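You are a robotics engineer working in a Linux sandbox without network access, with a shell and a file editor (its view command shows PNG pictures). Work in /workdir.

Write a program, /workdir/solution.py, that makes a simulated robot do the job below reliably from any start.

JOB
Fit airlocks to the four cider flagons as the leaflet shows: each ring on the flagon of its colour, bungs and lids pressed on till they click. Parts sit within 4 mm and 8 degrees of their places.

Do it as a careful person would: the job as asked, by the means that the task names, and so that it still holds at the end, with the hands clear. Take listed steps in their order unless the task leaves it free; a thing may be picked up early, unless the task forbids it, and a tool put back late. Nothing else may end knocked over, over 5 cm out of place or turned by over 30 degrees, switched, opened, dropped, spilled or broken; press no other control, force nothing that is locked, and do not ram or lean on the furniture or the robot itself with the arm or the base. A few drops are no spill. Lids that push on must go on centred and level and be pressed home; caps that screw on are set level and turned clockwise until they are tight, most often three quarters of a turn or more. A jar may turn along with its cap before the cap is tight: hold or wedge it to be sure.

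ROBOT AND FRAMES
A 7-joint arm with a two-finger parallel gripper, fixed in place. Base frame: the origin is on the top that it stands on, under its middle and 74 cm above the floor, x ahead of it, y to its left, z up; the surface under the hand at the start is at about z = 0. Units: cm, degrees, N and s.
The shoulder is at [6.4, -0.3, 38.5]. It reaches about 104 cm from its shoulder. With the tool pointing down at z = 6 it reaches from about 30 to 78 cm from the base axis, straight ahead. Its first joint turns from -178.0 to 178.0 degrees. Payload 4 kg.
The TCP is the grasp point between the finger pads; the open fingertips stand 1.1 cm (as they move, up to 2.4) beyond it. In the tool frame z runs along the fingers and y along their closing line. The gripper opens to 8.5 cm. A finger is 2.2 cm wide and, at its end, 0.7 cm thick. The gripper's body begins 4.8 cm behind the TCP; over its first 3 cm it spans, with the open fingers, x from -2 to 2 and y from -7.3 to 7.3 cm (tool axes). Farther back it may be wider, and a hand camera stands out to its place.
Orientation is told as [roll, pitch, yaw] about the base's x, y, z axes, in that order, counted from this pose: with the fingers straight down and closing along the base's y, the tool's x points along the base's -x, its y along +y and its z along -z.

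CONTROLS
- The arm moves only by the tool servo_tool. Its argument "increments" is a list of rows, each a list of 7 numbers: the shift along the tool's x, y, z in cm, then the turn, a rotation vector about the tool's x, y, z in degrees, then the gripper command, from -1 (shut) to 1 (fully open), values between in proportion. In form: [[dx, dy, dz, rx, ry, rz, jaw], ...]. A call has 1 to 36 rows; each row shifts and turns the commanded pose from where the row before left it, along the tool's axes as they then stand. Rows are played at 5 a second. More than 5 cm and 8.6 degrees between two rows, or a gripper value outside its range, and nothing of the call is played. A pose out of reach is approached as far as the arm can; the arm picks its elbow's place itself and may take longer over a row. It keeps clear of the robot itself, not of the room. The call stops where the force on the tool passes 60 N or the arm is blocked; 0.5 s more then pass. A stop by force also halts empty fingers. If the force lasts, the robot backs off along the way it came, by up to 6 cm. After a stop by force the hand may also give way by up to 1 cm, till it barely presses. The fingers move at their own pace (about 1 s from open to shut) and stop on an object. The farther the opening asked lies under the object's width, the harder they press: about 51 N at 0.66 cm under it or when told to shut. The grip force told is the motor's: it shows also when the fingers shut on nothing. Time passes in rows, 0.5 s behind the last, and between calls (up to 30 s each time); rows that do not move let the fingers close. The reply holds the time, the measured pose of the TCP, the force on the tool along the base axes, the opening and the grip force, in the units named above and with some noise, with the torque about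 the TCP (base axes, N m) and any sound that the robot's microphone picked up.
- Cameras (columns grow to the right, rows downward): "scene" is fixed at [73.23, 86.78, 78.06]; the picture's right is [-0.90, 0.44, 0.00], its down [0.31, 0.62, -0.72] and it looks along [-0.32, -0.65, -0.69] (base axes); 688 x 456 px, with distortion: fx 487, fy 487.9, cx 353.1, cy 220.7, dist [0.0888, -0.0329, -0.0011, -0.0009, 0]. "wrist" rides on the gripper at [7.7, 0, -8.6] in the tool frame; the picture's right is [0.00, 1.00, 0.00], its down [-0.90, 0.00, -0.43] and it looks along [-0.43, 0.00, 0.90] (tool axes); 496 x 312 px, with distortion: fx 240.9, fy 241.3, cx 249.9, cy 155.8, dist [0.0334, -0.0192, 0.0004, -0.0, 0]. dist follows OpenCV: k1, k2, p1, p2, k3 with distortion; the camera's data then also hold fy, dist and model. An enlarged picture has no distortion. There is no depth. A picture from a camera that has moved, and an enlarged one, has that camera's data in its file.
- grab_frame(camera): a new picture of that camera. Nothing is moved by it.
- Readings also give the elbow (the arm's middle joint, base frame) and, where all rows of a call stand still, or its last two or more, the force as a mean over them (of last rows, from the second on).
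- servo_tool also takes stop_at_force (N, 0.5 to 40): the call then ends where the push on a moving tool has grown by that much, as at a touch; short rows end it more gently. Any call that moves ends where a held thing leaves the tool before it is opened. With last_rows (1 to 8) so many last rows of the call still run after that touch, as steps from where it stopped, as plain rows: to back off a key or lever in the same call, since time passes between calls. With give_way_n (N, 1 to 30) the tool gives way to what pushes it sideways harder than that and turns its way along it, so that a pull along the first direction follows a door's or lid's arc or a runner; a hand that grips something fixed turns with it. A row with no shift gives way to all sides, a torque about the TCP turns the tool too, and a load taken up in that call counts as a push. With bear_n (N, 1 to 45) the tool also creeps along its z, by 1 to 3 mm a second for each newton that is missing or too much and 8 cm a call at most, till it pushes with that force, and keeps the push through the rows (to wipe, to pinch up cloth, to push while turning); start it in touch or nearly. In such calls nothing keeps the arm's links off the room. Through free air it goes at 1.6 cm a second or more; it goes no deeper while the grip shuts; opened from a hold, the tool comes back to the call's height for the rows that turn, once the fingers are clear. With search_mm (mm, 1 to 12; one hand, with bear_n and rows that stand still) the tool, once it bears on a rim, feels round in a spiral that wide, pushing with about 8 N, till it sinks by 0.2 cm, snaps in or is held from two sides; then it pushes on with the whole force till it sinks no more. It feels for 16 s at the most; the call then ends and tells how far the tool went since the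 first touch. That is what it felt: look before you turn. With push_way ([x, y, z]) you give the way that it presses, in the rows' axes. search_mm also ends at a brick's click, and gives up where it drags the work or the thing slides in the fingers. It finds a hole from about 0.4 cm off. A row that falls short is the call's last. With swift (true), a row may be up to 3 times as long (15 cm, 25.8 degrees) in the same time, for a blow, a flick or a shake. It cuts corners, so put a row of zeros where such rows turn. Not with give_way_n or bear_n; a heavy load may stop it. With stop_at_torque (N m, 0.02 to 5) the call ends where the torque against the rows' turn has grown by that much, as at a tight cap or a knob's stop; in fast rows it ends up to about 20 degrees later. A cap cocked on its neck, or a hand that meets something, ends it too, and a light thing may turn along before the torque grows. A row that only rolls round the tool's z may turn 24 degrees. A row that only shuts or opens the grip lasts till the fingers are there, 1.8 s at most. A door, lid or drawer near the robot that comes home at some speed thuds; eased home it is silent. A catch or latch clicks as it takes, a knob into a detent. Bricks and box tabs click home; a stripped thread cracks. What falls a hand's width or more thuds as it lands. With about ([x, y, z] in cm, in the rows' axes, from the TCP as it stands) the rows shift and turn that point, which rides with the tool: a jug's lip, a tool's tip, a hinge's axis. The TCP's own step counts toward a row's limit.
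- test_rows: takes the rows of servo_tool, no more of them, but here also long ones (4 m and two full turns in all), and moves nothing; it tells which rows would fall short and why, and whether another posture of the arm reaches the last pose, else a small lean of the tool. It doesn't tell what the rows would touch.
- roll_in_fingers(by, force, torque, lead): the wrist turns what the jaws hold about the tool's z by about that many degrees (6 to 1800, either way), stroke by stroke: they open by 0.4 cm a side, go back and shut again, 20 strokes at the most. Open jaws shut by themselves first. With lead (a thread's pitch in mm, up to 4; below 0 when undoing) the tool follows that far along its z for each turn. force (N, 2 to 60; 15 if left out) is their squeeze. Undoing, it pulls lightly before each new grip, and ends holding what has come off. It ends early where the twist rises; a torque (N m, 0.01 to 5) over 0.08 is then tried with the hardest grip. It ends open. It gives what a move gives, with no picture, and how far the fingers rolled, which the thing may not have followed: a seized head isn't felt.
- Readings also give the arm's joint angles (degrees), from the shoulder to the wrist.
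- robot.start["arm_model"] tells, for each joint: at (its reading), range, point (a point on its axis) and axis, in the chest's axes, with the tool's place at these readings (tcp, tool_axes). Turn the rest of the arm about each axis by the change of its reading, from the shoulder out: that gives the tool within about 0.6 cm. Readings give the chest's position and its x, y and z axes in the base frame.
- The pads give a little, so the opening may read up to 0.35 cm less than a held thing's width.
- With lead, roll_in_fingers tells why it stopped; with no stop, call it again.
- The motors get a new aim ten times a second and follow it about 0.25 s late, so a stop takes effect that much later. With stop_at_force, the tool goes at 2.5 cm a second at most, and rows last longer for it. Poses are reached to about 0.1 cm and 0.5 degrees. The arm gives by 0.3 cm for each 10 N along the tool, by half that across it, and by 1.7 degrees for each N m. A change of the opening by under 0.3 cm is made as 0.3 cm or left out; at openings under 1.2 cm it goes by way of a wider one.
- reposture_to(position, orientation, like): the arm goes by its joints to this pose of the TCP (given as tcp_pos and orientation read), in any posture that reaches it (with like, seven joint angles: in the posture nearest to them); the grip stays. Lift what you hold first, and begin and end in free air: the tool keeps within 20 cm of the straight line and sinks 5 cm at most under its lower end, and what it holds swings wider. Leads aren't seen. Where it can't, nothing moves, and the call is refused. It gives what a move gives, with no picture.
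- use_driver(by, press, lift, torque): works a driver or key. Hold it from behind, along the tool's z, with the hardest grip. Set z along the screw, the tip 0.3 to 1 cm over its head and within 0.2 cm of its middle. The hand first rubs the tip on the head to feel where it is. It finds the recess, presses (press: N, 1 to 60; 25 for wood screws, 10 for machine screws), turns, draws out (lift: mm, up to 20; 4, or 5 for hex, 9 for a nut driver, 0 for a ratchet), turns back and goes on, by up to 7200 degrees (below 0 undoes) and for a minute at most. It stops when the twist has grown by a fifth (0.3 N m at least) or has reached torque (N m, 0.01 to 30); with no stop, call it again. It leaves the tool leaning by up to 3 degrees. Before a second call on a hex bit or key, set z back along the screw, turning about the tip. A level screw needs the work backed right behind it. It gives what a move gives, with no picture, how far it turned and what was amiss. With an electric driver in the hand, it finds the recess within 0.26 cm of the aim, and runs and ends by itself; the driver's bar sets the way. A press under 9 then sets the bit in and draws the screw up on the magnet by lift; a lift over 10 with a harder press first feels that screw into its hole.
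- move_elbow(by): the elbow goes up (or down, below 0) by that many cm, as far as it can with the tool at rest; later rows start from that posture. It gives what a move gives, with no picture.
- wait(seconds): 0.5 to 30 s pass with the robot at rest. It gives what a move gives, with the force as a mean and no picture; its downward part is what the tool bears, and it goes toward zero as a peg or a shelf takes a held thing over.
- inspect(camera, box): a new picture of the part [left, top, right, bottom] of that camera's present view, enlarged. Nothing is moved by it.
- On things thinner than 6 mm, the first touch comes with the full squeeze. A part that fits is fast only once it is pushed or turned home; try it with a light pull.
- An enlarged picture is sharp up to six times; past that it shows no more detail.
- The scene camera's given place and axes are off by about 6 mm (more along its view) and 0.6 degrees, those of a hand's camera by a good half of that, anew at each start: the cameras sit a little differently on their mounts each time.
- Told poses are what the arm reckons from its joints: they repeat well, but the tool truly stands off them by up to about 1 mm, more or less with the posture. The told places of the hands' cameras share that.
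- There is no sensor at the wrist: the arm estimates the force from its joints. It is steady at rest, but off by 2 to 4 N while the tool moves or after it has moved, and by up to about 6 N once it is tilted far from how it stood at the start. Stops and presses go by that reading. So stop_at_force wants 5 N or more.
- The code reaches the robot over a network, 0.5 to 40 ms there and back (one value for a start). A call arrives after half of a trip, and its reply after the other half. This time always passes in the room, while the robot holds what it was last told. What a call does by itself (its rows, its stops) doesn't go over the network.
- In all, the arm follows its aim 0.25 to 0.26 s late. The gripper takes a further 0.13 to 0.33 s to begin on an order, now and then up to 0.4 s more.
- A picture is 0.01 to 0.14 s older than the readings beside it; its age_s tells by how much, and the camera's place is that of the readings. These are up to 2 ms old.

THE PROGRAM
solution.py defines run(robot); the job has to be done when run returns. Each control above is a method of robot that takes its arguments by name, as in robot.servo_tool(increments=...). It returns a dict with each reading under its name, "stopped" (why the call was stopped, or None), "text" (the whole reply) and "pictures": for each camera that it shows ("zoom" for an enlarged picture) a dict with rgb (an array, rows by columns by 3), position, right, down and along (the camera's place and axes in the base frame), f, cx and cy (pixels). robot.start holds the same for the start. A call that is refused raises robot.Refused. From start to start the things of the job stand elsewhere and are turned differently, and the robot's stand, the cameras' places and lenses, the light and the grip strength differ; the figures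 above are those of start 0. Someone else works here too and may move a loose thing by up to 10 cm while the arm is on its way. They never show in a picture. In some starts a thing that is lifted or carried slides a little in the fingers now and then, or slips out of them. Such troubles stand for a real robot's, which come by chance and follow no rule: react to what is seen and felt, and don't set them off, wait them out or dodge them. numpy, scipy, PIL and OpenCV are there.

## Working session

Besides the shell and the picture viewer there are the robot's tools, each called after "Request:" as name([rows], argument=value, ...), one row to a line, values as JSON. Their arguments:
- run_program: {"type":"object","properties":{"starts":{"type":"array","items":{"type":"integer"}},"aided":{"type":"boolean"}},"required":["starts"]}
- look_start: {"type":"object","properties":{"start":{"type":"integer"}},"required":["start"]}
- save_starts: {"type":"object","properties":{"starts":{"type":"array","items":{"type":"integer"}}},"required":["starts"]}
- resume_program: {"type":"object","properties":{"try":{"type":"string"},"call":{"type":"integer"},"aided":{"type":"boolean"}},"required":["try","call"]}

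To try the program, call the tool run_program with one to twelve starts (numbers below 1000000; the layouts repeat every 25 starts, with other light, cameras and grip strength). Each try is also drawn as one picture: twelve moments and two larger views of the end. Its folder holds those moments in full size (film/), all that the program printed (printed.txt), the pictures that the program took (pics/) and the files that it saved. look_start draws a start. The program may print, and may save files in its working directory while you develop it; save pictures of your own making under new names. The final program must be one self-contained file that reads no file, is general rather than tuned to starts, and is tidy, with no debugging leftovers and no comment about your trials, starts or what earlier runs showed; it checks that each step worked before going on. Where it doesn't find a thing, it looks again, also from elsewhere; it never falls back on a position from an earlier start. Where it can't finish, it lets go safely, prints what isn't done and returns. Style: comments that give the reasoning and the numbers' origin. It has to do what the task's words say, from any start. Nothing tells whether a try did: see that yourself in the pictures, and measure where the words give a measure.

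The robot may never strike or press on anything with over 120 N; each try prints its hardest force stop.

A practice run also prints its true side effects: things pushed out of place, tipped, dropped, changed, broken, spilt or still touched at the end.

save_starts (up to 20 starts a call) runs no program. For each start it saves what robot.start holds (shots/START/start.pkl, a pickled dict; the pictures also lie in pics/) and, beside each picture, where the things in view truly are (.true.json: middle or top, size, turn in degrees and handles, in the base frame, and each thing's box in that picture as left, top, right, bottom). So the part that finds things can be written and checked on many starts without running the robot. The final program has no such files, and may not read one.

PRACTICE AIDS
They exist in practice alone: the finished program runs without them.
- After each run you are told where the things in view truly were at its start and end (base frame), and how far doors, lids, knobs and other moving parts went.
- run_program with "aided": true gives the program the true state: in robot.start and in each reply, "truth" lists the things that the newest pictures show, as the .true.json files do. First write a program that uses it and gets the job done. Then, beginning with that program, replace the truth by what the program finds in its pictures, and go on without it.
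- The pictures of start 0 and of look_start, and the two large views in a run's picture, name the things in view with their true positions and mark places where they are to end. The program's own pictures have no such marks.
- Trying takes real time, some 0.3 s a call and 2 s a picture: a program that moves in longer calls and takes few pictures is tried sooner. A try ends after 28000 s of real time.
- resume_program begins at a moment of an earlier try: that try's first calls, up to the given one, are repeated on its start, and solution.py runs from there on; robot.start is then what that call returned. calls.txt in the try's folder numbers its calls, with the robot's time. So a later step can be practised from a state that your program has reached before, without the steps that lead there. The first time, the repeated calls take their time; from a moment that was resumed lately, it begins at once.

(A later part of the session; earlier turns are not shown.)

```bash
cd /workdir && cat src/6_plan.py && sed -n 1,280p src/7_job.py
```

```text
# ---------------------------------------------------------------------------------------------------------
# Grasps. The fingers close across a part's wall, so a grasp is told by one angle: the slant of the fingers
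# against the part's axis. The same slant has to suit both where the part lies and where it goes.
# ---------------------------------------------------------------------------------------------------------

OVER_ALL = CUP.height + 2.0  # over this height the fingers and their load meet no loose part
SPINS = np.arange(0, 360, 7.5)


@dataclass
class Reach:
    """A pose of the tool at a part, and the straight way by which the hand comes and goes."""
    cost: float
    pos: np.ndarray
    axes: np.ndarray
    back: np.ndarray  # from pos to the other end of that way
    opening: float
    spin: float


def holds(part):
    """The ways to hold a part: each the part as it would sit in the tool frame, and a cost."""
    shape, found = part.shape, []
    radius, low, high = shape.walls[0]
    for slant, aside in product(np.arange(-180, 180, 7.5), (0, -0.5, 0.5)):
        tilt, sine = abs(abs(slant) - part.tilt), np.sin(np.radians(slant))
        if tilt > 65 or aside * sine > 0.01:
            continue
        # The pads are 2.2 wide: a slanted one is set back till its leading corner is where a straight one ends,
        # and reaches 0.85 past the part's axis. Where room is short, they may hold it up to 0.5 off their middle.
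        z = shape.reach + 1.1 * abs(sine) if abs(slant) <= 90 else min(high - 0.25, low + 3) - 1.1 * abs(sine)
        axes = tool_axes(0, slant)
        pos = np.array([0.85 * sine + aside, 0, z]) - fingertip(2 * radius) * axes[:, 2]
        held = replace(part.moved(np.zeros(3), UP), span=2 * radius).held(pos, axes)
        x, _, z = (held.origin + np.arange(low + 0.05, high - 0.1, 0.05)[:, None] * held.axis).T
        touch = 0.05 * ((np.abs(x) < 1.1) & (z < fingertip(held.span))).sum()  # the length of wall between the pads
        # Upright is best. With a slant above 0 the camera hangs low and sees the work flatly.
        cost = (slant / 30) ** 2 + (tilt / 30) ** 2 + max(slant, 0) / 25 + 0.02 * abs(slant) + 3 * abs(aside)
        if touch > 0.37:
            found.append((held, cost + 6 * max(0.8 - touch, 0)))
    return found


def makeshift_holds(part):
    """Holds that only serve to lift a lying part out of a tight spot: end to end, or a cup by its stem."""
    found = []
    for side, depth in product((1, -1), (0.6, 0.15)) if abs(part.axis[2]) < 0.5 else ():
        if part.shape is CUP:
            span, axis, z = 2 * CUP.walls[1][0], np.array([side, 0.0, 0.0]), 1.2
        else:
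            span, axis, z = part.shape.height, np.array([0.0, side, 0.0]), part.shape.height / 2
        origin = (fingertip(span) - depth) * UP - z * axis
        found.append((replace(part, origin=origin, axis=axis, span=span), 16 - 3 * depth))
    return found


def tool_poses(held, part, spins):
    """The poses of the tool that bring a held part to the pose of `part`, for each spin about its axis."""
    side = unit(np.cross([0.0, 1.0, 0.0] if abs(held.axis[1]) < 0.7 else UP, held.axis))
    axes = part.frame @ turn("z", spins) @ np.array([side, np.cross(held.axis, side), held.axis])
    return part.origin - axes @ held.origin, axes


def lowest_tip(pos, axes, opening):
    """The height of the fingertips' lowest corner."""
    corners = np.column_stack(grid([-1.1, 1.1], [-opening / 2 - 0.7, opening / 2 + 0.7], [fingertip(opening)]))
    return pos[..., 2] + (axes[..., 2, :] @ corners.T).min(-1)


def best_reach(held, part, obstacles, now, rise=None, spins=SPINS):
    """The best way to bring the hand to a part, or a held part to its place; None if there is none.

    The way leads straight up by `rise` if that is given; else, up or back along the fingers, over all parts.
    """
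    width = held.span
    pos, axes = tool_poses(held, part, spins)
    q = posture(pos, axes)
    fit = reachable(q) & (lowest_tip(pos, axes, width) > 0.12) & (lowest_tip(pos, axes, width + 1.2) > 0.12)
    pos, axes, q, spins = pos[fit], axes[fit], q[fit], np.array(spins)[fit]
    if not len(pos):
        return None
    # Near or past a straight wrist, or near a joint's end, small corrections need large turns of the joints.
    ease = (0.002 * np.abs(q - now).sum(1) + 0.06 * np.clip(20 - q[:, 5], 0, 30)
            + 0.05 * np.maximum(12 - np.minimum(q - JOINT_LOW, JOINT_HIGH - q)[:, [0, 1, 3, 4, 5, 6]].min(1), 0))
    ease += part.tries * (1 + np.sin(np.radians(3 * spins + 137 * part.tries))) / 2  # each new try from another side
    ways = [np.tile(UP, (len(pos), 1))] + ([] if rise else [-axes[..., 2]])
    best = None
    for way in ways:
        climb = rise or OVER_ALL - np.minimum(lowest_tip(pos, axes, width), part.balls[:, 2].min() - 0.5)
        back = way * (climb / np.maximum(way[:, 2], 0.35))[:, None]
        shifts = back[:, None] * np.linspace(0, 1, 8)[:, None] ** 1.5
        stops, turns = pos[:, None] + shifts, np.repeat(axes[:, None], 8, 1)
        # A part may stand as close to other things as it likes, so long as it doesn't get closer on its way.
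        room = obstacles.near(part.middle, 20).distance(part.balls[:, :3] + shifts[:, :, None]).min(-1) - 0.5
        usable = ((room > np.minimum(room[:, :1] - 0.15, 0.4)).all(1) & (room[:, 0] > -0.4) & (way[:, 2] > 0.35)
                  & reachable(posture(stops, turns)).all(1))
        for spare in (2.0, 1.3, 0.8):
            least = ease + 1.5 * (2.0 - spare) + 0.2 * (1 - way[:, 2])
            left = np.flatnonzero(usable & (least < (best.cost if best else np.inf)))
            if len(left):
                gap = obstacles.clearance(stops[left], turns[left], width + spare).min(1)
                tightness = 2.5 * np.maximum(1.3 - gap, 0) + 12 * np.maximum(0.5 - gap, 0)
                cost = np.where(gap > 0.1, least[left] + tightness, np.inf)
                if cost.min() < (best.cost if best else np.inf):
                    i = left[cost.argmin()]
                    best = Reach(cost.min(), pos[i], axes[i], back[i], width + spare, spins[i])
    return best


def best_grasp(part, choice, obstacles, now, onward):
    """The cost, the hold and the reach that are best for a part; onward(hold) is the cost of going on, or inf."""
    best = (np.inf, None, None)
    for held, cost in sorted(choice, key=lambda hold: hold[1]):
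        if cost >= best[0]:
            break
        reach = best_reach(held, part, obstacles, now)
        if reach and cost + reach.cost < best[0]:
            best = min(best, (cost + reach.cost + onward(held), held, reach), key=lambda b: b[0])
    return best


# ---------------------------------------------------------------------------------------------------------
# The job
# ---------------------------------------------------------------------------------------------------------

def takes(flagon, part):
    """Whether a part is the one that a flagon needs next."""
    return len(flagon.fitted) == PARTS.index(part.shape) and (part.shape is not RING or part.colour == flagon.colour)


def sits(part, flagon, proud):
    """Whether a part is centred and level on a flagon, as the job asks, and at most that far over its seat."""
    off = part.middle - flagon.place - (part.shape.seat + part.shape.height / 2) * UP
    if part.shape is BELL:  # it has play in its cup, and its top alone shows little of its slope and height
        return np.hypot(*off[:2]) < 0.6 and off[2] < proud + 0.5
    return np.hypot(*off[:2]) < 0.4 and off[2] < proud and part.tilt < 8


def core(flagon):
    """The neck with the bung in it, as what hides a part that goes round or into them."""
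    return sum((p.body for p in flagon.fitted if p.shape is BUNG), Obstacles([(*flagon.place[:2], 1.85, 0, NECK_TOP)]))


class Fitter:
    """Does the job, and keeps track of what is done."""

    def __init__(self, robot):
        self.arm = Arm(robot)
        self.eyes = Eyes(robot, self.arm)
        self.bench = None
        self.held = None  # the part in the fingers, in the tool frame
        self.missed = None  # where the hand was when a part went missing

    @property
    def now(self):
        return posture(self.arm.pos, self.arm.axes)

    # ----- Finding things -----

    def find_rig(self):
        """The tray, the leaflet and the block, roughly. If one isn't plain to see, the hand moves and looks too."""
        views = [self.eyes.scene()]
        for side in (-45, 0, 50, None):
            middle, bearing, plain = max((find_row([view]) for view in views), key=lambda f: f[2])
            leaflet, block = (max((find(view, middle, bearing) for view in views), key=lambda f: f[2])
                              for find in (find_leaflet, find_block))
            note('rig',plain,leaflet[2],block[2])
            # In full sight they score over 0.6, 0.7 and 0.8; partly hidden ones and chance finds about 0.5 at most.
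            if side is None or min(plain, leaflet[2], block[2]) > 0.57:
                break
            lookout = turn("z", side) @ [48.0, 0, 42], tool_axes(side + 180, -45)
            self.arm.travel(*lookout, STAND + Obstacles([(0, 0, 200, 0, 27)]))  # over the leaflet's top
            views += [self.eyes.scene(), self.eyes.wide()]
        if plain < 0.42:
            raise Trouble("the flagons aren't to be found")
        self.bench = Bench(middle, leaflet[1] + (bearing - leaflet[1] + 90) % 180 - 90, leaflet[:2], block[:2])

    def look_from(self, u, v, z, distance, lean=0, bearing=None):
        """A list with a wide picture of a place that is told in the tray's frame; empty if the hand can't get there."""
        middle, axes = self.bench.row
        there = self.eyes.go_and_face(middle + axes @ [u, v, z], distance, self.bench, lean, bearing)
        return [self.eyes.wide()] if there else []

    def survey(self):
        """Measures the camera's mount and the fixed things, reads the flagons' colours and finds the parts."""
        bench = self.bench
        middle, axes = bench.row
        bearing = np.degrees(np.arctan2(axes[1, 0], axes[0, 0]))
        views = []
        for distance, side in ((26, None), (30, bearing + 90), (22, bearing - 90)):
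            views += self.look_from(0, 0, NECK_TOP, distance, 0, side)
            places, plain = max((find_necks(view, middle, bearing) for view in views), key=lambda f: f[1],
                                default=(None, 0))
            note('necks',plain)
            if plain > 0.43:  # four necks score over 0.55, other edges under 0.35
                break
        else:
            raise Trouble("the flagons' necks aren't to be found")
        for flagon, place in zip(bench.flagons, places):
            flagon.place = place
        # The camera's mount shows in pictures of the necks from all sides; the slanted ones also show the bands.
        for u, distance, lean, side in ((-8, 20, 0, 90), (0, 26, 42, -90), (8, 20, 0, -90), (0, 24, 0, 0),
                                        (0, 26, 35, 180), (0, 22, 0, 180)):
            views += self.look_from(u, 0, NECK_TOP, distance, lean, bearing + side)
        for u, v in ((-36, 17), (-12, 19), (12, 19), (36, 17), (36, -17), (12, -14), (-12, -14), (-36, -17)):
            views += self.look_from(u, v, 0, 38)
        self.eyes.error, places = calibrate(views, [(NECK, place) for place in places])
        bench.leaflet = refine_border(views, LEAFLET, *bench.leaflet)
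        bench.block = refine_border(views, BLOCK, *bench.block)
        for flagon, place, colour in zip(bench.flagons, places, read_bands(views, places)):
            flagon.place, flagon.colour = place, colour
        for view in views:
            bench.update(view)
        for part in bench.loose:
            part.certain = part.upright and part.score > LIKELY + 0.1
        marks = [(p.shape, p.origin) for p in bench.loose if p.upright and p.shape is not CUP]
        self.eyes.error, places = calibrate(views, [(NECK, place) for place in places] + marks)
        for flagon, place in zip(bench.flagons, places):
            flagon.place = place

    def examine(self, part):
        """Finds out from near, from above and from aside, whether a loose part is there and how it lies."""
        bench, wide, close = self.bench, [], []
        for lean in (0, 40):
            if self.eyes.go_and_face(part.middle, 19, bench, lean):
                wide.append(self.eyes.wide())
                if not close:
                    bench.update(wide[0], [part.colour])
                    same = [p for p in bench.loose if p.colour == part.colour and not p.certain
                            and np.linalg.norm(p.middle - part.middle) < 4]
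                    part = min(same, key=lambda p: np.linalg.norm(p.middle - part.middle), default=part)
                close.append(self.eyes.close(part.middle, np.hypot(part.shape.radius, part.shape.height / 2) + 1.3))
        bench.loose = [p for p in bench.loose if p is not part]
        seen = recognise(part, wide, close, bench.fixtures()) if close else None
        note('examine',part,part.middle,part.tilt,part.score,'->',*([seen.middle,seen.tilt,seen.score] if seen else []),data=(part,seen or part))
        if seen and seen.score > 0.5:
            bench.loose = [p for p in bench.loose if p.colour != part.colour or not p.overlaps(seen)] + [seen]
        else:
            bench.dismissed.append(part)

    def sights(self, start):
        """Targets and leans with which the camera sees all of the bench that is within reach, from start outward."""
        middle, axes = self.bench.row
        found = []
        for lean, shift in ((0, 0), (40, 9)):  # the second round looks between the first one's targets
            places = middle + np.column_stack(grid(np.arange(-54 + shift, 55, 18), np.arange(-30 + shift, 60, 17), [0])) @ axes.T
            # The robot's plate overhangs the bench; what lies under its edge shows only to a slanted sight.
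            places = np.vstack([places, [(14, -12, 0), (15, 3, 0), (14, 18, 0), (3, -18, 0)] if lean else [start * [1, 1, 0]]])
            places = places[(np.linalg.norm(places - SHOULDER * [1, 1, 0], axis=1) < 88) & (places[:, 0] > -10)]
            found += [(place, lean) for place in sorted(places, key=lambda place: np.linalg.norm(place - start))]
        return found

    def search(self, colours, count):
        """The loose parts of these colours, each one certain.

        If fewer than count are known, it looks round where one went missing; if none is known then, all over.
        """
        bench = self.bench
        start, nearby = (self.arm.pos, 0) if self.missed is None else (self.missed, 7)
        bench.dismissed, self.missed = [], None
        for i, (target, lean) in enumerate(self.sights(start)):
            for _ in range(8):
                doubtful = [p for p in bench.loose if p.colour in colours and not p.certain]
                if doubtful and sum(p.colour in colours and p.certain for p in bench.loose) < count:
                    self.examine(max(doubtful, key=lambda p: p.score))
            if sum(p.colour in colours and p.certain for p in bench.loose) >= (count if i < nearby else 1):
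                break
            note('search',target)
            if self.eyes.go_and_face(target, 30, bench, lean):
                bench.update(self.eyes.wide(), colours)
        bench.dismissed = []
        bench.loose = [p for p in bench.loose if p.certain or p.score > LIKELY]
        return [p for p in bench.loose if p.colour in colours and p.certain]

    # ----- Planning -----

    def reach_flagon(self, held, flagon, spins=SPINS):
        """The best way to bring a held part down on a flagon, if there is one."""
        shape = held.shape
        goal = held.moved(flagon.place + shape.release * UP, UP)
        return best_reach(held, goal, self.bench.obstacles(flagon), self.now, shape.entry - shape.release + 4.5, spins)

    def best_flagon(self, held, part):
        """The cost of the easiest and nearest of the flagons that take a part in that hold, and that flagon."""
        reaches = [(self.reach_flagon(held, flagon), flagon) for flagon in self.bench.flagons if takes(flagon, held)]
        costs = [(r.cost + 0.03 * np.linalg.norm(f.place - part.middle), f) for r, f in reaches if r]
        return min(costs, key=lambda c: c[0], default=(np.inf, None))

    def direct(self, part):
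        """The best grasp of those that also suit a flagon; there the fingers don't come from below."""
        choice = [(held, cost) for held, cost in holds(part) if held.axis[2] < 0.1]
        return best_grasp(part, choice, self.bench.obstacles(part), self.now,
                          lambda held: self.best_flagon(held, part)[0])

    def berths(self, part):
        """Ways to put a part down on the bench, each with the cost of going on from there."""
        due = any(takes(flagon, part) for flagon in self.bench.flagons)
        berths = [replace(part, tries=0).laid(place, axis) for place in self.bench.free_places()[:3]
                  for axis in directions(part.shape.tilts, 45)]
        # From where no grasp suits a flagon, it takes one more turn on the bench.
        return [(berth, min(self.direct(berth)[0], 60) if due else berth.tilt / 5) for berth in berths]

    def best_berth(self, held, berths):
        """The cost of the easiest of the berths, that berth, and the way to it."""
        obstacles, best = self.bench.obstacles(), (np.inf, None, None)
        for berth, cost in sorted(berths, key=lambda b: b[1]):
            reach = best_reach(held, berth, obstacles, self.now) if cost < best[0] else None
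            if reach and cost + reach.cost < best[0]:
                best = (cost + reach.cost, berth, reach)
        return best

    def low_ways(self, flagon, pos, axes):
        """Detours to a pose by a flagon that keep a held part low and beside the tray till it is near; short first.

        A part that falls from high up, or on a flagon, bounces far and may end out of reach.
        """
        middle, row = self.bench.row
        u = (self.arm.pos - middle) @ row[:, 0]
        level = OVER_ALL - self.held.carried(np.zeros(3), axes).ground[2]
        ways = []
        for v, outward, lift in product((11, -11, 14, -14, 17, -17), (None, 0, 6), (0, 3)):
            apron = flagon.place + row @ [0, v, level + lift]
            corner = middle + row @ [u + np.copysign(outward or 0, u), v, level + lift]
            along = [] if outward is None else [corner, (corner + apron) / 2]
            stops = np.array([self.arm.pos, *along, apron, np.r_[apron[:2], pos[2] + 1.5]])
            q = posture(stops[1:], np.tile(axes, (len(stops) - 1, 1, 1)))
            if reachable(q).all() and np.hypot(*(self.arm.pos - flagon.place)[:2]) > abs(v) + 2:
                ways.append((np.linalg.norm(np.diff(stops, axis=0), axis=1).sum() + 3 * lift + abs(v), list(q)))
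        return [q for _, q in sorted(ways, key=lambda way: way[0])]

    # ----- Picking up and putting down -----

    def look_at_part(self, part):
        """Measures a loose part from over it, and checks that it lies as it is thought to."""
        bench, view = self.bench, self.eyes.close(part.balls[:, :3], 1.6)
        seen, share = measure(part, view, bench.obstacles(part), np.eye(3), part.middle,
                              (0.7, 0.7, 0.001, 12 if abs(part.axis[2]) < 0.9 else 0.01, 0.01))
        note('hover',part,part.origin,seen.origin-part.origin,seen.axis,share,*([seen.badge_in(view,None),seen.flipped().badge_in(view,None)] if part.shape.badge else []))
        wrong_way = (part.shape is LID and seen.badge_in(view, None) < -0.2
                     or part.shape is BELL and abs(part.axis[2]) < 0.5
                     and seen.flipped().badge_in(view, None) > max(seen.badge_in(view, None), 0) + 0.6)
        if share < 0.5 or wrong_way:
            part.certain, part.detail = False, 0.0
            raise Trouble(f"the {part} isn't as it was seen before")
        part.origin, part.axis, part.detail = seen.origin, seen.axis, 2 * ENLARGED

    def pick(self, part, held, reach):
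        """Takes a loose part, after a last look from over it."""
        arm, bench = self.arm, self.bench
        part.tries += 1
        arm.opening = reach.opening
        arm.travel(reach.pos + reach.back, reach.axes, bench.airspace())
        bench.update(self.eyes.wide())
        if part not in bench.loose:
            raise Trouble(f"the {part} isn't where it was seen before")
        self.look_at_part(part)
        reach = best_reach(held, part, bench.obstacles(part), self.now, spins=[reach.spin])
        if reach is None:
            raise Trouble(f"there is less room round the {part} than it seemed")
        arm.opening = reach.opening
        arm.settle(reach.pos + reach.back, reach.axes, 0.25)
        near = reach.pos + unit(reach.back) * (part.shape.height - part.shape.reach + 0.6)
        touched = arm.line(near, step=0.5, rest=0, stop_at_force=7) or arm.line(reach.pos, step=0.3, stop_at_force=7)
        if touched:
            y, z = arm.width / 2 + 0.35, fingertip(arm.width)
            bench.felt += Obstacles([(*tip[:2], 0.2, 0, tip[2]) for tip in arm.pos + [(0, -y, z), (0, y, z)] @ arm.axes.T])
        elif arm.off(reach.pos, reach.axes) > 0.9:  # the arm keeps farther off its own stand than it must
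            bench.felt += STAND.grown(1.5)
            arm.line(reach.pos + reach.back)
            raise Trouble(f"the arm falls short of the {part}")
        else:
            arm.grip(held.span - part.shape.squeeze)
        note('grip',touched,held.axis,arm.pos-reach.pos,arm.width,arm.reply['finger_force'],arm.force)
        if touched or not arm.grips or arm.width > held.span + 0.35:
            arm.grip(reach.opening)
            arm.line(reach.pos + reach.back)
            part.certain, part.detail = False, 0.0
            bench.update(self.eyes.wide())
            raise Trouble(f"the fingers met something by the {part}" if touched else f"the fingers didn't get the {part}")
        bench.loose.remove(part)
        self.held = replace(part.held(arm.pos, arm.axes), span=held.span)
        self.held.origin[1] -= self.held.middle[1]  # the fingers centre it
        arm.load = self.held.balls
        arm.follow([(reach.pos + 0.6 * UP, reach.axes), (reach.pos + reach.back, reach.axes)], step=1.5)

    def see_held(self, others=None):
        """Measures how the part sits in the fingers now: it may have slid along the pads or turned between them."""
        arm, part = self.arm, self.held.carried(self.arm.pos, self.arm.axes)
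        view = self.eyes.close(part.balls[:, :3], 1.3)
        pads = arm.pos + arm.axes[:, 2] * (fingertip(arm.width) - 0.6)
        # The rubber bung gives in the grip; unsquashed, it reads 0.05 under its width.
        pressed = min(arm.width / (part.span - 0.05), 1) if part.shape is BUNG else 1
        squash = arm.axes @ np.diag([1, pressed, 1]) @ arm.axes.T
        for spread in ((0.9, 0.9, 0.15, 15, 0.3), (2.0, 2.0, 0.15, 45, 0.3)):
            seen, share = measure(part, view, others, arm.axes.T[[0, 2, 1]], pads, spread, squash=squash)
            note('held',part,seen.held(arm.pos,arm.axes).origin-self.held.origin,angle_between(seen.axis,part.axis),share,arm.width,data=(self.held,seen))
            if share > 0.55:
                self.held = seen.held(arm.pos, arm.axes)
                arm.load = self.held.balls
                return
```

```bash
cd /workdir && sed -n 281,560p src/7_job.py; cat dev/hooks.py
```

```text
    def let_go(self, opening, retreat):
        """Opens the fingers and takes the hand away; gives the part as it was left."""
        part, self.held = self.held.carried(self.arm.pos, self.arm.axes), None
        self.arm.grip(opening)
        self.arm.line(retreat)
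        return replace(part, score=1.0, detail=0.0, certain=False)

    def put_down(self, berths):
        """Sets the held part on the bench, to take it anew or to have it out of the way."""
        arm, bench = self.arm, self.bench
        self.see_held()
        _, berth, reach = self.best_berth(self.held, berths)
        if berth is None:
            raise Trouble(f"there is no place to put the {self.held} down")
        arm.travel(reach.pos + reach.back, reach.axes, bench.airspace())
        self.see_held()
        reach = best_reach(self.held, berth, bench.obstacles(), self.now, spins=[reach.spin]) or reach
        arm.settle(reach.pos + reach.back, reach.axes, 0.2)
        arm.follow([(reach.pos + 0.8 * UP, reach.axes), (reach.pos - 0.1 * UP, reach.axes)], step=0.3, stop_at_force=7)
        note('put down',berth.origin,berth.tilt,arm.pos-reach.pos)
        bench.loose.append(self.let_go(reach.opening, reach.pos + reach.back).laid(berth.ground, berth.axis))

    def lower_anyhow(self):
        """Lowers the held part over a free place, fingers down, till it or they touch the bench, and lets go."""
        arm = self.arm
        for place, yaw in product(self.bench.free_places(), range(0, 360, 45)):
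            axes, high, low = tool_axes(yaw, 0), place + 20 * UP, place + (fingertip(arm.width) + 0.2) * UP
            if reachable(posture(np.array([high, low]), np.array([axes, axes]))).all():
                arm.travel(high, axes, self.bench.airspace())
                arm.line(low, step=0.4, stop_at_force=7)
                part = self.let_go(arm.width + 2, high)
                self.bench.loose.append(part.laid(part.ground * [1, 1, 0], part.axis))
                return

    def empty_hand(self):
        """Puts down what is still in the fingers after a trouble: in a planned pose if it can, else as it comes."""
        for way in (lambda: self.put_down(self.berths(self.held)), self.lower_anyhow):
            if self.arm.load is not None:
                with suppress(Trouble):
                    way()
        if self.arm.load is None:
            self.held = None

    def move(self, part):
        """Takes a loose part to a free place on the bench; tells whether there was a way to."""
        berths = self.berths(part)
        _, held, reach = best_grasp(part, holds(part) + makeshift_holds(part), self.bench.obstacles(part), self.now,
                                    lambda hold: self.best_berth(hold, berths)[0])
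        note('move',part,part.middle,part.tilt,_)
        if held is not None:
            self.pick(part, held, reach)
            self.put_down(berths)
        return held is not None

    # ----- Setting on -----

    def look_at_flagon(self, flagon, reach):
        """Carries the part to where the camera shows the flagon's mouth beside it, and measures both.

        With the hand turned as it will be, the errors of the arm and the camera are the same for both, and drop out.
        """
        arm = self.arm
        mouth = next((p for p in flagon.fitted[::-1] if p.shape in (CUP, BUNG)), Part(NECK, "", flagon.place, UP))
        rim = mouth.origin + circles([(2, mouth.shape.height)], 12)
        aside, airspace = unit(np.cross(reach.axes[:, 1], UP)), self.bench.airspace()
        for shift, lift in product((4, 6, 8, -5, -8), (-1.5, 1.5)):
            pos = reach.pos + reach.back + shift * aside + lift * UP
            others = self.bench.fixtures(flagon) + self.held.carried(pos, reach.axes).body
            if (reachable(posture(pos, reach.axes)) and airspace.clearance(pos, reach.axes, arm.width, arm.load) > 1.5
                    and not hidden(self.eyes.imagine(pos, reach.axes, arm.width), rim, others).any()):
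                arm.travel(pos, reach.axes, airspace, self.low_ways(flagon, pos, reach.axes))
                seen, share = measure(mouth, self.eyes.close(rim, 1.2), others, np.eye(3), mouth.middle,
                                      (0.6, 0.6, 0.01, 0.01, 0.01), mouth.shape.mouth)
                note('target',shift,lift,seen.origin-mouth.origin,share,data=(mouth,seen))
                if share > 0.5:
                    mouth.origin, flagon.place = seen.origin, seen.origin * [1, 1, 0]
                break
        arm.travel(reach.pos + reach.back - 2 * UP, reach.axes, airspace)
        self.see_held()

    def set_on(self, flagon):
        """Lowers the held part onto a flagon by feel, and lets go of it once it is in."""
        arm, shape = self.arm, self.held.shape
        depth = shape.entry - shape.release

        def short():
            return self.held.carried(arm.pos, arm.axes).origin[2] - shape.release

        for attempt in range(4):
            reach = self.reach_flagon(self.held, flagon)
            if reach is not None:
                self.look_at_flagon(flagon, reach)
                reach = self.reach_flagon(self.held, flagon, [reach.spin])
            if reach is None:
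                continue
            arm.settle(reach.pos + (depth + 0.7) * UP, reach.axes, 0.13)
            arm.line(reach.pos - (0 if shape is BELL else 0.25) * UP, step=0.2, stop_at_force=8)
            note('down',arm.reply['stopped'] and 'stop',arm.pos-reach.pos,arm.force,arm.width,arm.clicks)
            if 0.4 < short() < depth + 0.3 and (shape in (BUNG, CUP) or attempt and shape is not BELL):
                arm.feel_down(12)  # a plug and a stem rub in their holes; from about 16 N the part slides in the grip
                note('feel',arm.pos-reach.pos,arm.force,text=arm.reply['text'])
                self.see_held(core(flagon))
            if short() < min(0.7, 0.55 * depth):
                return self.let_go(reach.opening, reach.pos + reach.back + 2 * UP)
            arm.line(reach.pos + reach.back)
        raise Trouble(f"the {self.held} doesn't go on")

    def press(self, part, flagon):
        """Presses a bung or a lid with the fingertips until it clicks."""
        arm, opening = self.arm, 1.3
        # Both tips come down side by side on its top; where the arm can't stand upright, on their leading corners.
        for slant in (0, -10, 10, -20, 20, -30, 30):
            axes = tool_axes(0, slant)
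            tips = (part.shape.height + 1.1 * abs(axes[0, 2])) * UP + np.sign(slant) * np.array([0.8, 0, 0])
            held = replace(part, origin=np.zeros(3), axis=UP, span=2 * part.shape.radius)
            held = held.held(tips - fingertip(opening) * axes[:, 2], axes)
            reach = best_reach(held, part.moved(part.origin, UP), self.bench.obstacles(flagon), self.now, rise=3)
            if reach:
                break
        else:
            raise Trouble(f"the fingers can't get onto the {part}")
        arm.grip(opening)
        arm.travel(reach.pos + reach.back, reach.axes, self.bench.airspace() + part.body)
        arm.settle(reach.pos + 0.7 * UP, reach.axes, 0.15)
        rest, clicks = arm.force[2], arm.clicks
        arm.line(reach.pos - 1.5 * UP, step=0.2, stop_at_force=8)
        # The arm gives by 0.3 cm for each 10 N, so the push grows by 7 N a step. Push fits take 45 N at the most.
        for _ in range(18):
            if arm.clicks > clicks or arm.force[2] - rest > 51 or arm.pos[2] < reach.pos[2] - 1.6:
                break
            arm.line(arm.aim[0] - 0.2 * UP)
        note('press',slant,arm.pos-reach.pos,arm.force[2]-rest,arm.clicks-clicks,'top',arm.pos[2]-fingertip(arm.width),arm.reply['stopped'])
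        arm.line(reach.pos + 7 * UP)
        arm.grip(6)

    def see_fitted(self, part, flagon):
        """The part as it sits on a flagon, seen from where the hand is or else from other sides; None if it isn't there."""
        shape, home = part.shape, part.moved(flagon.place + part.shape.seat * UP, UP)
        edges = shape.mouth if shape is BELL else shape
        others = core(flagon) if shape in (RING, CUP) else None
        share, best = 0.0, None
        for lean, rises in ((None, [0]), (20, [0, 0.8, 1.6, 2.4]), (40, [0, 0.8, 1.6, 2.4])):
            if lean and not self.eyes.go_and_face(home.middle, 21, self.bench, lean):
                continue
            view = self.eyes.close(home.balls[:, :3], 1.6 + max(rises) / 2)
            for rise in rises:
                seen = home.moved(home.origin + rise * UP)
                for ways, spread in (([0, 1, 2], (0.7, 0.7, 0.4, 0.01, 0.01)), ([0, 2, 1], (0.2, 0.2, 0.2, 2.9, 2.9))):
                    seen, found = measure(seen, view, others, np.eye(3)[ways], seen.middle, spread, edges)
                share, best = max((share, best), (found - 0.04 * rise, seen), key=lambda b: b[0])
            note('fitted',part,*([best.origin-home.origin,best.axis] if best else []),share,data=(home,best or home))
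            if share > 0.68 and sits(best, flagon, 0.45):
                break
        return best if share > 0.6 else None  # a part that is there gets 0.7 or more, a flagon without it up to 0.55

    # ----- The steps -----

    def finish(self, part, flagon, clicks):
        """Checks a part that was left on a flagon, presses it home if it is one that clicks, and tells if it is done.

        clicks is how many had been heard before it went on.
        """
        shape, seen, presses = part.shape, self.see_fitted(part, flagon), 0
        while shape in (BUNG, LID) and self.arm.clicks == clicks and presses < 3:
            if not (seen and sits(seen, flagon, 0.6 * (shape.entry - shape.seat))):
                break
            self.press(seen, flagon)
            seen, presses = self.see_fitted(part, flagon), presses + 1
        if shape in (BUNG, LID):  # one that sits well and stays silent under three full presses has clicked before
            home = self.arm.clicks > clicks or presses == 3 and seen and sits(seen, flagon, 0.25)
        else:
            home = seen and sits(seen, flagon, 0.45)
        if home and takes(flagon, part):
            flagon.fitted.append(part.moved(flagon.place + shape.seat * UP, UP))
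            self.bench.felt = Obstacles()
            return True
        if seen:  # to be taken off and set on anew
            self.bench.loose.append(replace(seen, score=1.0, detail=2 * ENLARGED, certain=True))
        return False

    def fit_one(self, parts):
        """Takes one of the parts to a flagon, or else does what brings that nearer."""
        bench = self.bench
        # A part that lies needs the most room round the flagon, so it goes first.
        parts = sorted(parts, key=lambda p: (p.tries, p.upright, -p.score))
        for part in parts:
            _, held, reach = self.direct(part)
            note('plan',part,part.middle,part.tilt,part.score,_)
            if held is not None:
                flagon = self.best_flagon(held, part)[1]
                self.pick(part, held, reach)
                clicks = self.arm.clicks
                if not self.finish(self.set_on(flagon), flagon, clicks):
                    raise Trouble(f"the {part} isn't home")
                return
        # No one grasp will do: the part goes to a free place first, or else a neighbour that is in the way.
        near = sorted(((min(np.linalg.norm(other.middle - part.middle) for part in parts), other)
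                       for other in bench.loose if other not in parts), key=lambda n: n[0])
        for part in parts + [other for distance, other in near if distance < 11]:
            if not part.certain:
                return self.examine(part)
            if self.move(part):
                return None
        bench.felt = Obstacles()
        for part in parts:
            part.certain, part.detail, part.tries = False, 0.0, part.tries + 1
        raise Trouble(f"the fingers can't get at the {parts[0]}")

    def fell_on(self, part, flagons):
        """Whether a part that went missing turns up on one of these flagons; if it can stay there, it is finished."""
        for flagon in flagons:
            if len(flagon.fitted) == PARTS.index(part.shape):
                self.finish(part, flagon, self.arm.clicks)
                if len(flagon.fitted) > PARTS.index(part.shape) or any(p.certain and sits(p, flagon, 3) for p in self.bench.loose):
                    return True
        return False

    def step(self, shape):
        """One step of the leaflet, on all the flagons that are ready for it."""
        idle, lost = 0, None  # goes since a part was last fitted, and the part that was held at a trouble
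        while idle < 20 and self.held is None:
            waiting = [f for f in self.bench.flagons if len(f.fitted) == PARTS.index(shape)]
            if not waiting:
                return
            colours = [f.colour for f in waiting] if shape is RING else shape.colours
            try:
                if lost:
                    part, lost = lost, None
                    self.fell_on(part, [f for f in waiting if np.hypot(*(f.place - self.missed)[:2]) < 7])
                elif parts := self.search(colours, len(waiting)):
                    self.fit_one(parts)
                elif not self.fell_on(Part(shape, colours[0], np.zeros(3), UP), waiting):
                    print(f"No {shape.name} for the {waiting[0].colour} flagon is to be found.")
                    return
            except (Trouble, self.arm.robot.Refused) as trouble:
                print(f"Trying again: {trouble}.")
                note('TROUBLE',trouble,self.arm.pos,text=self.arm.reply['text'])
                self.missed, lost = self.arm.pos, self.held
                self.empty_hand()
            idle = 0 if any(len(f.fitted) > PARTS.index(shape) for f in waiting) else idle + 1

    def stand_clear(self):
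        """Leaves the hand empty and high over the bench."""
        self.empty_hand()
        pos, axes = tool_pose(self.arm.raised(self.arm.pos, self.arm.axes, 36))
        self.arm.travel(pos, axes, self.bench.airspace())


def run(robot):
    fitter = Fitter(robot)
    try:
        fitter.find_rig()
        fitter.survey()
        for shape in PARTS:
            fitter.step(shape)
        fitter.stand_clear()
    except (Trouble, robot.Refused) as trouble:
        print(f"Stopping: {trouble}.")
    if fitter.bench is None:
        print("Not done: no airlock is fitted.")
        return
    for flagon in fitter.bench.flagons:
        if len(flagon.fitted) < len(PARTS):
            print(f"Not done on the {flagon.colour} flagon:", ", ".join(s.name for s in PARTS[len(flagon.fitted):]))




import pickle,time,traceback
np.set_printoptions(precision=2,suppress=True,linewidth=200)
LOG=[]; OUT=open('dev.txt','w'); FIT=[]; DATA=[]; TRUTH=[]
SKIP=('t','tcp_pos','orientation','ft_force','mean force','wrist_torque','grip_width','finger_force','joint angles','elbow','chest position','chest axes')
import builtins
def print(*a,**k):
    if not (a and str(a[0]).startswith('Trying again')): builtins.print(*a,**k)
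def note(*a,data=None,text=None):
    if a[0]=='examine' and TRUTH and TRUTH[-1][1]:
        m=data[1].middle; x=min(TRUTH[-1][1],key=lambda x:np.linalg.norm(x['centre']-m))
        a+=('TRUE',x['name'].split()[-1],round(float(np.linalg.norm(x['centre']-m)),2),x['tilt'])
    a=[round(float(x),2) if isinstance(x,(float,np.floating)) else (x[:70] if isinstance(x,str) else x) for x in a]
    if text: a.append([l[:330] for l in text.split('\n') if l.split(':')[0] not in SKIP and 'joints allow' not in l and not l.startswith('truth')])
    print(f"[{FIT[0].arm.reply['t']:.0f}|{len(LOG)}]" if FIT else '',*a,file=OUT,flush=True)
    if data: DATA.append((a[0],len(LOG),[(p.shape.name,p.colour,p.origin.copy(),p.axis.copy()) for p in data]))
_wrap=Eyes.wrap
def _logged(self,picture):
    import sys
    fr=sys._getframe(2)
    p=dict(picture); p['rgb']=np.asarray(p['rgb'],np.uint8)
    LOG.append((fr.f_code.co_name,p,self.arm.pos,self.arm.axes,self.arm.width)); return _wrap(self,picture)
Eyes.wrap=_logged
class Spy:
    def __init__(s,r): s.r=r
    def __getattr__(s,n):
        f=getattr(s.r,n)
        if n not in('grab_frame','inspect'): return f
        def g(**k):
            o=f(**k); TRUTH.append((len(LOG)+1,o.get('truth'))); return o
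        return g
_str=Arm.straighten
def _s(self,o): note('STRAIGHTEN',self.aim[0],self.pos,text=self.reply['text']); return _str(self,o)
Arm.straighten=_s
_read=Arm.read
def _r(self,reply):
    o=_read(self,reply)
    for l in reply.get('text','').split('\n'):
        if l.startswith('heard') and 'snap' not in l and FIT: note('HEARD',l,self.pos)
    if FIT and reply.get('stopped') and ('60' in str(reply['stopped']) or 'block' in str(reply['stopped'])): note('STOP',str(reply['stopped']),self.pos,self.force,[f.name for f in traceback.extract_stack()[-6:-1]])
    return o
Arm.read=_r
_init=Fitter.__init__
def _i(self,r): _init(self,r); FIT.append(self)
Fitter.__init__=_i
_survey=Fitter.survey
def _sv(self):
    _survey(self); b=self.bench
    note('survey',self.eyes.error,[(x.colour,x.place[:2].round(1).tolist()) for x in b.flagons],[sum(p.shape is s for p in b.loose) for s in PARTS],[(str(p),p.middle.round(1).tolist(),round(float(p.score),2)) for p in b.loose if p.axis[2]<.9])
Fitter.survey=_sv
_run=run
def run(robot):
    t=time.time()
    try: _run(Spy(robot))
    except Exception: print(traceback.format_exc(),file=OUT); print('CRASH')
    f=FIT[0]; note('real',time.time()-t,'cpu',time.process_time(),[len(x.fitted) for x in f.bench.flagons])
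    pickle.dump(dict(log=LOG,data=DATA,truth=TRUTH,bench=f.eyes.bench,error=f.eyes.error,necks=[x.place for x in f.bench.flagons]),open('log.pkl','wb'))
```

```bash
cd /workdir && cat src/5_parts.py
```

```text
# ---------------------------------------------------------------------------------------------------------
# The parts, and what is known of the whole bench
# ---------------------------------------------------------------------------------------------------------

# Scores: parts in plain sight get about 1, those in glare or shade down to 0.6, chance finds seldom more than that.
LIKELY, SURE = 0.58, 0.8
ENLARGED = 20  # pixels to the cm: wide pictures show fewer, enlarged ones more
BADGE_SLOPE = 0.36  # plain plastic shows about half of this slope, the seam and the dots two to four times it


@dataclass(eq=False)
class Part:
    """A part as last seen: origin is the middle of its foot."""
    shape: Shape
    colour: str
    origin: np.ndarray
    axis: np.ndarray
    score: float = 0.0  # how plainly it was seen, 0 to 1
    detail: float = 0.0  # pixels to the cm in the best picture of it
    certain: bool = False  # whether it is beyond doubt that it is this part, and which way up it lies
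    tries: int = 0  # how often the hand has gone for it
    span: float = 0.0  # its width between the fingers, in a hold

    def __str__(self):
        return f"{self.colour} ring" if self.shape is RING else self.shape.name

    @property
    def tilt(self):
        return angle_between(self.axis, UP)

    @property
    def upright(self):
        return self.axis[2] > 0.99

    @property
    def frame(self):
        return frame_of(self.axis)

    @property
    def middle(self):
        return self.origin + self.axis * self.shape.height / 2

    @property
    def ground(self):
        """The point under its middle that is level with its lowest point."""
        ends = (*self.shape.rims, (0, 0), (0, self.shape.height))
        lowest = min(z * self.axis[2] - radius * np.hypot(*self.axis[:2]) for radius, z in ends)
        return np.r_[self.middle[:2], self.origin[2] + lowest]

    def placed(self, points):
        """Points that are told in its own frame."""
        return self.origin + points @ self.frame.T

    @property
    def marks(self):
        fallen = self.axis[2] < 0.5 and self.shape.fallen_marks
        return self.placed(circles(fallen[int(self.axis[2] < -0.5)] if fallen else self.shape.marks, 10))

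    @property
    def body(self):
        """The part as an obstacle."""
        if abs(self.axis[2]) > 0.99:
            ends = [sorted(self.origin[2] + self.axis[2] * np.array(wall[1:])) for wall in self.shape.walls]
            return Obstacles([(*self.origin[:2], wall[0], *z) for wall, z in zip(self.shape.walls, ends)])
        return Obstacles([], [(self.origin + self.axis * (low + high) / 2, self.frame, np.r_[r, r, (high - low) / 2])
                              for r, low, high in self.shape.walls])

    @property
    def balls(self):
        """Balls (x, y, z, radius) that fill its walls."""
        points = circles([(r - 0.45, z) for r, low, high in self.shape.walls
                          for z in np.linspace(low + 0.45, high - 0.45, 2 + int((high - low) / 3))], 10)
        return np.c_[self.placed(points), np.full(len(points), 0.5)]

    def moved(self, origin, axis=None):
        return replace(self, origin=origin, axis=self.axis if axis is None else axis)

    def carried(self, pos, axes):
        """A part that is told in the tool frame, in the base frame."""
        return self.moved(pos + axes @ self.origin, axes @ self.axis)

    def held(self, pos, axes):
        """The inverse of carried()."""
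        return self.moved((self.origin - pos) @ axes, self.axis @ axes)

    def laid(self, ground, axis):
        """The part with that axis, resting over that point."""
        return self.moved(self.origin + ground - self.moved(self.origin, axis).ground, axis)

    def flipped(self):
        return self.moved(self.origin + self.axis * self.shape.height, -self.axis)

    def overlaps(self, other):
        """Whether the two take up the same room, so that only one of them can be there."""
        core = np.vstack([(self.marks + self.middle) / 2, self.middle])
        return other.body.distance(core).min() < 0 or np.linalg.norm(self.middle - other.middle) < 1.9

    def spill(self, view, others):
        """How much of its colour a picture shows just outside the part, where there should be none."""
        skin = self.placed(circles([(r + 0.7, z) for r, low, high in self.shape.walls
                                    for z in (low - 0.3, (low + high) / 2, high + 0.3)], 16))
        halo = skin[cv2.convexHull(np.float32(view.project(skin)), returnPoints=False).ravel()]
        halo = halo[~hidden(view, halo, others)]
        colour = view.colour(self.colour if self.colour in HUES else "plastic")
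        return sample(colour, view.project(halo)).sum() / max(len(halo), 1)

    def shows_in(self, view, others):
        """Whether a picture should show nearly all of it."""
        rim = self.middle + circles([(self.shape.radius, 0)], 8)
        return hidden(view, np.vstack([self.marks, rim]), others).mean() < 0.15

    def badge_in(self, view, others):
        """Above 0 if an enlarged picture shows the pattern by its top, below 0 if that place is seen to be plain."""
        local = circles(self.shape.badge, 60)
        points, on_top = self.placed(local), local[0, 2] == self.shape.height
        normals = self.axis if on_top else unit(local * [1, 1, 0]) @ self.frame.T
        seen = points[((unit(view.eye - points) * normals).sum(1) > 0.45) & ~hidden(view, points, others)]
        if len(seen) < 15:
            return 0.0
        xx, _, yy = sample(view.slopes(1.0), view.project(seen)).T
        return np.log(np.percentile(np.sqrt(xx + yy), 88) / BADGE_SLOPE)

    def sought(self, view, reach, others):
        """The part, shifted over the bench by up to reach to where its edges and its colour fit a picture best."""
        marks = self.marks[~hidden(view, self.marks)] - self.origin

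        def fill(origin, shifts):
            colour = sample(view.colour(self.colour), view.shifted(origin + marks, shifts))
            return 0.2 + 0.8 * colour.sum(1) / max(len(marks), 1)

        origin, score = best_shift(self.shape, view, self.origin, self.frame, reach, others, fill)
        score *= (1 - self.moved(origin).spill(view, others)) / self.shape.plainness
        return replace(self, origin=origin, score=score, detail=view.scale(self.middle))


def measure(part, view, others, ways, pivot, spread, shape=None, squash=np.eye(3)):
    """A part's pose fitted to an enlarged picture, and the share of its outline that was found there.

    It may shift along the three ways, and turn at the pivot about the last of them and about the line square to
    that and to its axis; spread tells how far for each of these five. The first two shifts and the first turn
    are searched that far, the rest is only refined. squash is what a grip does to a soft part.
    """
    shape, side = shape or part.shape, unit(np.cross(ways[2], part.axis) + 1e-6 * ways[0])

    def pose(x):
        turned = Rotation.from_rotvec(x[3] * ways[2] + x[4] * side, degrees=True).as_matrix()
        return pivot + x[:3] @ ways + turned @ (part.origin - pivot), squash @ turned @ part.frame

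    def refined(x, rounds):
        for reaches in rounds:  # what is hidden is worked out anew in between
            edges = outline(shape, view, *pose(x), others)
            if len(edges.points) < 20:
                return 0.0, x
            x, (share,) = fit_edges([edges], lambda x: [pose(x)], x, spread, reaches)
        return share, x

    searched = []
    for angle in 3.0 * np.arange(-(spread[3] // 3), spread[3] // 3 + 1):
        origin, frame = pose(np.array([0, 0, 0, angle, 0]))
        found, score = best_shift(shape, view, origin, frame, spread[0], others, ways=ways[:2])
        searched.append((score, np.r_[ways @ (found - origin), angle, 0]))
    # A round thing's many edges lie close together and a fit can catch on the wrong ones, so it is begun from the
    # best finds and from where the part is expected. Of fits that are about as good, the one nearest that wins.
    starts = [x for _, x in sorted(searched, key=lambda f: -f[0])[:4]]
    starts += [np.r_[shift, 0, 0, 0] for shift in 0.13 * np.array([(0, 0), (1, 0), (-1, 0), (0, 1), (0, -1)])]
    fits = [refined(x, ((11, 7, 4.5), (3, 2, 2))) for x in starts] + [refined(x, ((4, 3), (2, 2))) for x in starts[:5]]
    share, x = max(fits, key=lambda f: f[0] - 0.1 * np.linalg.norm(f[1] / np.maximum(spread, 0.3)))
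    origin, frame = pose(x)
    return part.moved(origin, unit(frame[:, 2])), share


def directions(tilts, step):
    """Axes at these angles from upright, about step degrees apart all round."""
    counts = [max(round(360 * np.sin(np.radians(tilt)) / step), 1) for tilt in tilts]
    return [axis for tilt, count in zip(tilts, counts)
            for axis in turn("z", np.arange(count) * 360 / count) @ turn("y", tilt) @ UP]


def recognise(part, wide, close, others):
    """How a part lies, whichever way that is, from wide and enlarged pictures from two sides.

    Its score is then the share of its outline that the enlarged pictures show.
    """
    shape = part.shape

    def tried(ground, axis, reach):
        found = part.laid(ground, axis).sought(wide[0], reach, others)
        return replace(found, score=found.score + sum(found.sought(view, 0.4, others).score for view in wide[1:]))

    def refined(guess):
        """A part that can rest at this tilt is kept at it; any other leans on something, at a tilt of its own."""
        rests = min(abs(guess.tilt - tilt) for tilt in shape.tilts) < 1
        side = across(guess.axis)[0]
        nods = [0] if rests else [0, -7, 7]
        guess = max((tried(guess.ground, turn("z", by) @ rotation(nod * side) @ guess.axis, 0.5)
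                     for by, nod in product((0, -4, 4, -8, 8), nods)), key=lambda p: p.score)

        def poses(x):
            axis = turn("z", x[3]) @ rotation(x[4] * side) @ guess.axis
            origin, frame = guess.laid(guess.ground + x[:3], axis).origin, swing(guess.axis, axis) @ guess.frame
            return [(origin, frame), (origin + x[5:], frame)][:len(close)]

        # The arm's errors differ from one side to the other, so the second picture may be off by a mm or two.
        x, spread = np.zeros(8), (0.4, 0.4, 0.5 if part.ground[2] > 1 else 0.001, 4, 0.2 if rests else 4, *[0.1] * 3)
        for reaches in ((11, 7, 4), (3, 2, 2)):
            edges = [outline(shape, view, *pose, others) for view, pose in zip(close, poses(x))]
            x, shares = fit_edges(edges, poses, x, spread, reaches)
        origin, frame = poses(x)[0]
        return replace(guess, origin=origin, axis=frame[:, 2], score=np.mean(shares) - (0 if rests else 0.06))

    leaning = [tilt for tilt in range(15, max(shape.tilts), 20) if min(abs(tilt - t) for t in shape.tilts) > 5]
    guesses = []
    for tilts, count in [([tilt], 3) for tilt in shape.tilts] + [(leaning, 4)]:
        guesses += sorted((tried(part.ground, axis, 1.8) for axis in directions(tilts, 18)),
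                          key=lambda p: -p.score)[:count]
    best = max(map(refined, guesses), key=lambda p: p.score)
    if shape.badge:
        both = (best, refined(best.flipped()))
        note('rec',[(round(q.tilt),round(float(q.score),2),[round(float(q.badge_in(v,others)),1) for v in close]) for q in both])
        # The picture from above counts most: in a slanted one, other edges get into the badge's place.
        best = max(both, key=lambda p: p.score + sum(w * p.badge_in(v, others) for w, v in zip((0.3, 0.08), close)))
    return replace(best, detail=2 * ENLARGED, certain=True)


def spot(view, known, fixtures, missing):
    """The parts in a picture, other than the known ones: each patch of a part's colour is tried for that part.

    For the colours in `missing`, poorer finds count too, and so do those on top of the tray or the block.
    """
    scale = view.focal[0] / view.eye[2]
    seeds = []
    for shape in PARTS:
        for colour in shape.colours:
            patch = cv2.GaussianBlur(view.colour(colour), (0, 0), (0.7 if shape is RING else 0.5) * shape.radius * scale)
            peaks = (patch > 0.15) & (patch >= cv2.dilate(patch, np.ones((int(2 * scale) | 1,) * 2)))
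            labels, count = ndimage.label(peaks)
            seeds += [(shape, colour, np.array(p[::-1]))
                      for p in ndimage.center_of_mass(peaks, labels, range(1, count + 1))]
    found = []
    for shape, colour, pixel in seeds:
        ray = view.rays(pixel)[0]
        if ray[2] > -0.45:
            continue
        line = view.eye + ray * (np.arange(0.3, 22, 0.4)[:, None] - view.eye[2]) / ray[2]
        if any(part.body.distance(line).min() < 0.3 for part in known):
            continue
        level = 0.0
        if hidden(view, line[2:3], fixtures)[0]:
            level = line[fixtures.distance(line) < 0, 2].max(initial=0.0) + 0.2
            if colour not in missing or not BLOCK_TOP - 0.3 < level < TRAY[2] + 0.3:
                continue
        tries = []
        for axis in directions(shape.tilts, 20):
            part = Part(shape, colour, np.zeros(3), UP).laid(level * UP, axis)
            middle = part.marks.mean(0)
            part = part.moved(part.origin + view.on_level(pixel, middle[2])[0] - middle)
            tries.append(part.sought(view, 0.9 * shape.radius, fixtures))
            tries[-1].score *= 1.0 if part.upright else 0.9  # of many tries, one fits by chance
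            if tries[0].score > SURE or len(tries) > 8 and max(t.score for t in tries) < 0.13:
                break
        best = max(tries, key=lambda t: t.score)
        if abs(best.axis[2]) < 0.5 and best.score > 0.25:
            tries = [best.laid(best.ground, axis) for axis in turn("z", range(-12, 13, 4)) @ best.axis]
            best = max((t.sought(view, 0.5, fixtures) for t in tries), key=lambda t: t.score)
            best.score *= 0.9
        found.append(best)
    parts = []
    for part in sorted(found, key=lambda p: -p.score):
        rivals = sum((p.body for p in parts), Obstacles())
        # Half of an upright part is enough to know it by; but a piece of anything fits one of the other poses.
        shown = (hidden(view, part.marks, fixtures + rivals).mean() < 0.5
                 and (part.upright or part.colour in missing or part.shows_in(view, fixtures)))
        free = fixtures.distance(part.middle) > 0 and not any(part.overlaps(p) for p in parts + known)
        enough = 0.6 * LIKELY if part.colour in missing else LIKELY
        if part.score > enough and shown and free and np.linalg.norm(part.middle - SHOULDER) < ARM_REACH:
            parts.append(part)
    return parts


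@dataclass(eq=False)
class Flagon:
    colour: str
    place: np.ndarray
    fitted: list = field(default_factory=list)


class Bench:
    """Where things are. The loose parts are kept up to date from every wide picture."""

    def __init__(self, middle, bearing, leaflet, block):
        self.flagons = [Flagon("", place) for place in row_places(middle, bearing)]
        self.leaflet, self.block = leaflet, block  # each a place and a bearing
        self.loose = []
        self.dismissed = []  # finds that a close look showed to be no parts
        self.felt = Obstacles()  # where the fingers met something that the pictures didn't show

    @property
    def row(self):
        """The tray's middle and axes."""
        places = np.array([f.place for f in self.flagons])
        return places.mean(0), turn("z", np.degrees(np.arctan2(*(places[3] - places[0])[1::-1])))

    def fixtures(self, without=None):
        """All that isn't loose; of one flagon the neck and what is fitted to it may be left out."""
        middle, axes = self.row
        foot, facing = self.leaflet[0], turn("z", self.leaflet[1])
        boxes = [*((middle + tray * UP / 2, axes, tray * [1, 1, 0.5]) for tray in (TRAY, TRAY_FOOT)),
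                 (self.block[0] + BLOCK_TOP * UP / 2, turn("z", self.block[1]), np.array([6.1, 6.1, BLOCK_TOP / 2])),
                 (foot + facing @ [0, -7.8, 13.0], facing @ turn("x", -60), np.array([21.3, 15.4, 0.5])),
                 (foot + facing @ [0, -10, 0], facing, np.array([21.3, 10, 0.3])),  # the leaflet's base
                 (foot + facing @ [0, -36, 50], facing, np.array([200, 10, 150]))]  # the wall, a little behind that
        solid = STAND + Obstacles([], boxes)
        for flagon in self.flagons:
            steps = [(FLAGON_RADIUS, 9.0), (3.6, 9.8)] + ([] if flagon is without else [(2.6, 10.3), (1.9, NECK_TOP)])
            solid += Obstacles([(*flagon.place[:2], radius, 0, top) for radius, top in steps])
            solid = sum((part.body for part in flagon.fitted if flagon is not without), solid)
        return solid

    def obstacles(self, without=None):
        """Everything but the top of one flagon, or but one part and the top of the flagon that it sits on."""
        flagon = without
        if isinstance(without, Part):
            flagon = next((f for f in self.flagons if np.hypot(*(f.place - without.middle)[:2]) < 2.5), None)
        return sum((part.body for part in self.loose if part is not without), self.fixtures(flagon) + self.felt)

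    def free_places(self):
        """Places on the bench with room for the hand all round, at an easy reach; the best come first."""
        middle, axes = self.row
        places = middle + np.column_stack(grid(np.arange(-44, 45, 4.0), np.arange(-16, 25, 4.0), [0])) @ axes.T
        room = np.minimum(self.obstacles().distance(places + 2 * UP), self.fixtures().distance(places + 9 * UP) - 3)
        merit = np.minimum(room, 13) - 0.2 * np.abs(np.linalg.norm(places, axis=1) - 50)
        chosen = []
        for i in np.argsort(-merit):
            if room[i] > 6 and all(np.linalg.norm(places[i] - place) > 15 for place in chosen):
                chosen.append(places[i])
        return chosen

    def airspace(self):
        """What to keep 3 cm clear of on the way. Parts get moved, so a cup may stand anywhere; over it 1.6 will do."""
        return self.fixtures() + Obstacles([(0, 0, 200, 0, CUP.height - 1.4)])

    def update(self, view, missing=()):
        """Checks the loose parts against a wide picture: those that have gone are struck off, new ones are added."""
        doubted = []
        for part in self.loose:
            others = self.obstacles(part)
            detail = view.scale(part.middle) * max(unit(view.eye - part.middle)[2], 0)
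            if detail > min(0.5 * part.detail, 5) and part.shows_in(view, others):
                again = part.sought(view, 0.8, others)
                # What an enlarged picture has shown is given up only if hardly anything of it is left.
                if again.score < (0.5 * LIKELY if part.detail > ENLARGED else SURE):
                    doubted.append((part, again))
                if again.score > LIKELY and again.detail > 0.9 * part.detail:
                    part.origin, part.score, part.detail = again.origin, again.score, again.detail
        known = [p for p in self.loose if all(p is not part for part, _ in doubted)]
        new = spot(view, known + self.dismissed, self.fixtures(), missing)
        for part, again in doubted:
            rivals = [p for p in new if p.overlaps(part) or hidden(view, part.marks, p.body).mean() > 0.5]
            likely = again.score > 0.7 * LIKELY or part.colour in missing and again.score > 0.5 * LIKELY
            if likely and all(again.score > p.score - 0.08 for p in rivals):
                known.append(part)
                new = [p for p in new if p not in rivals]
        self.loose = known + new
```

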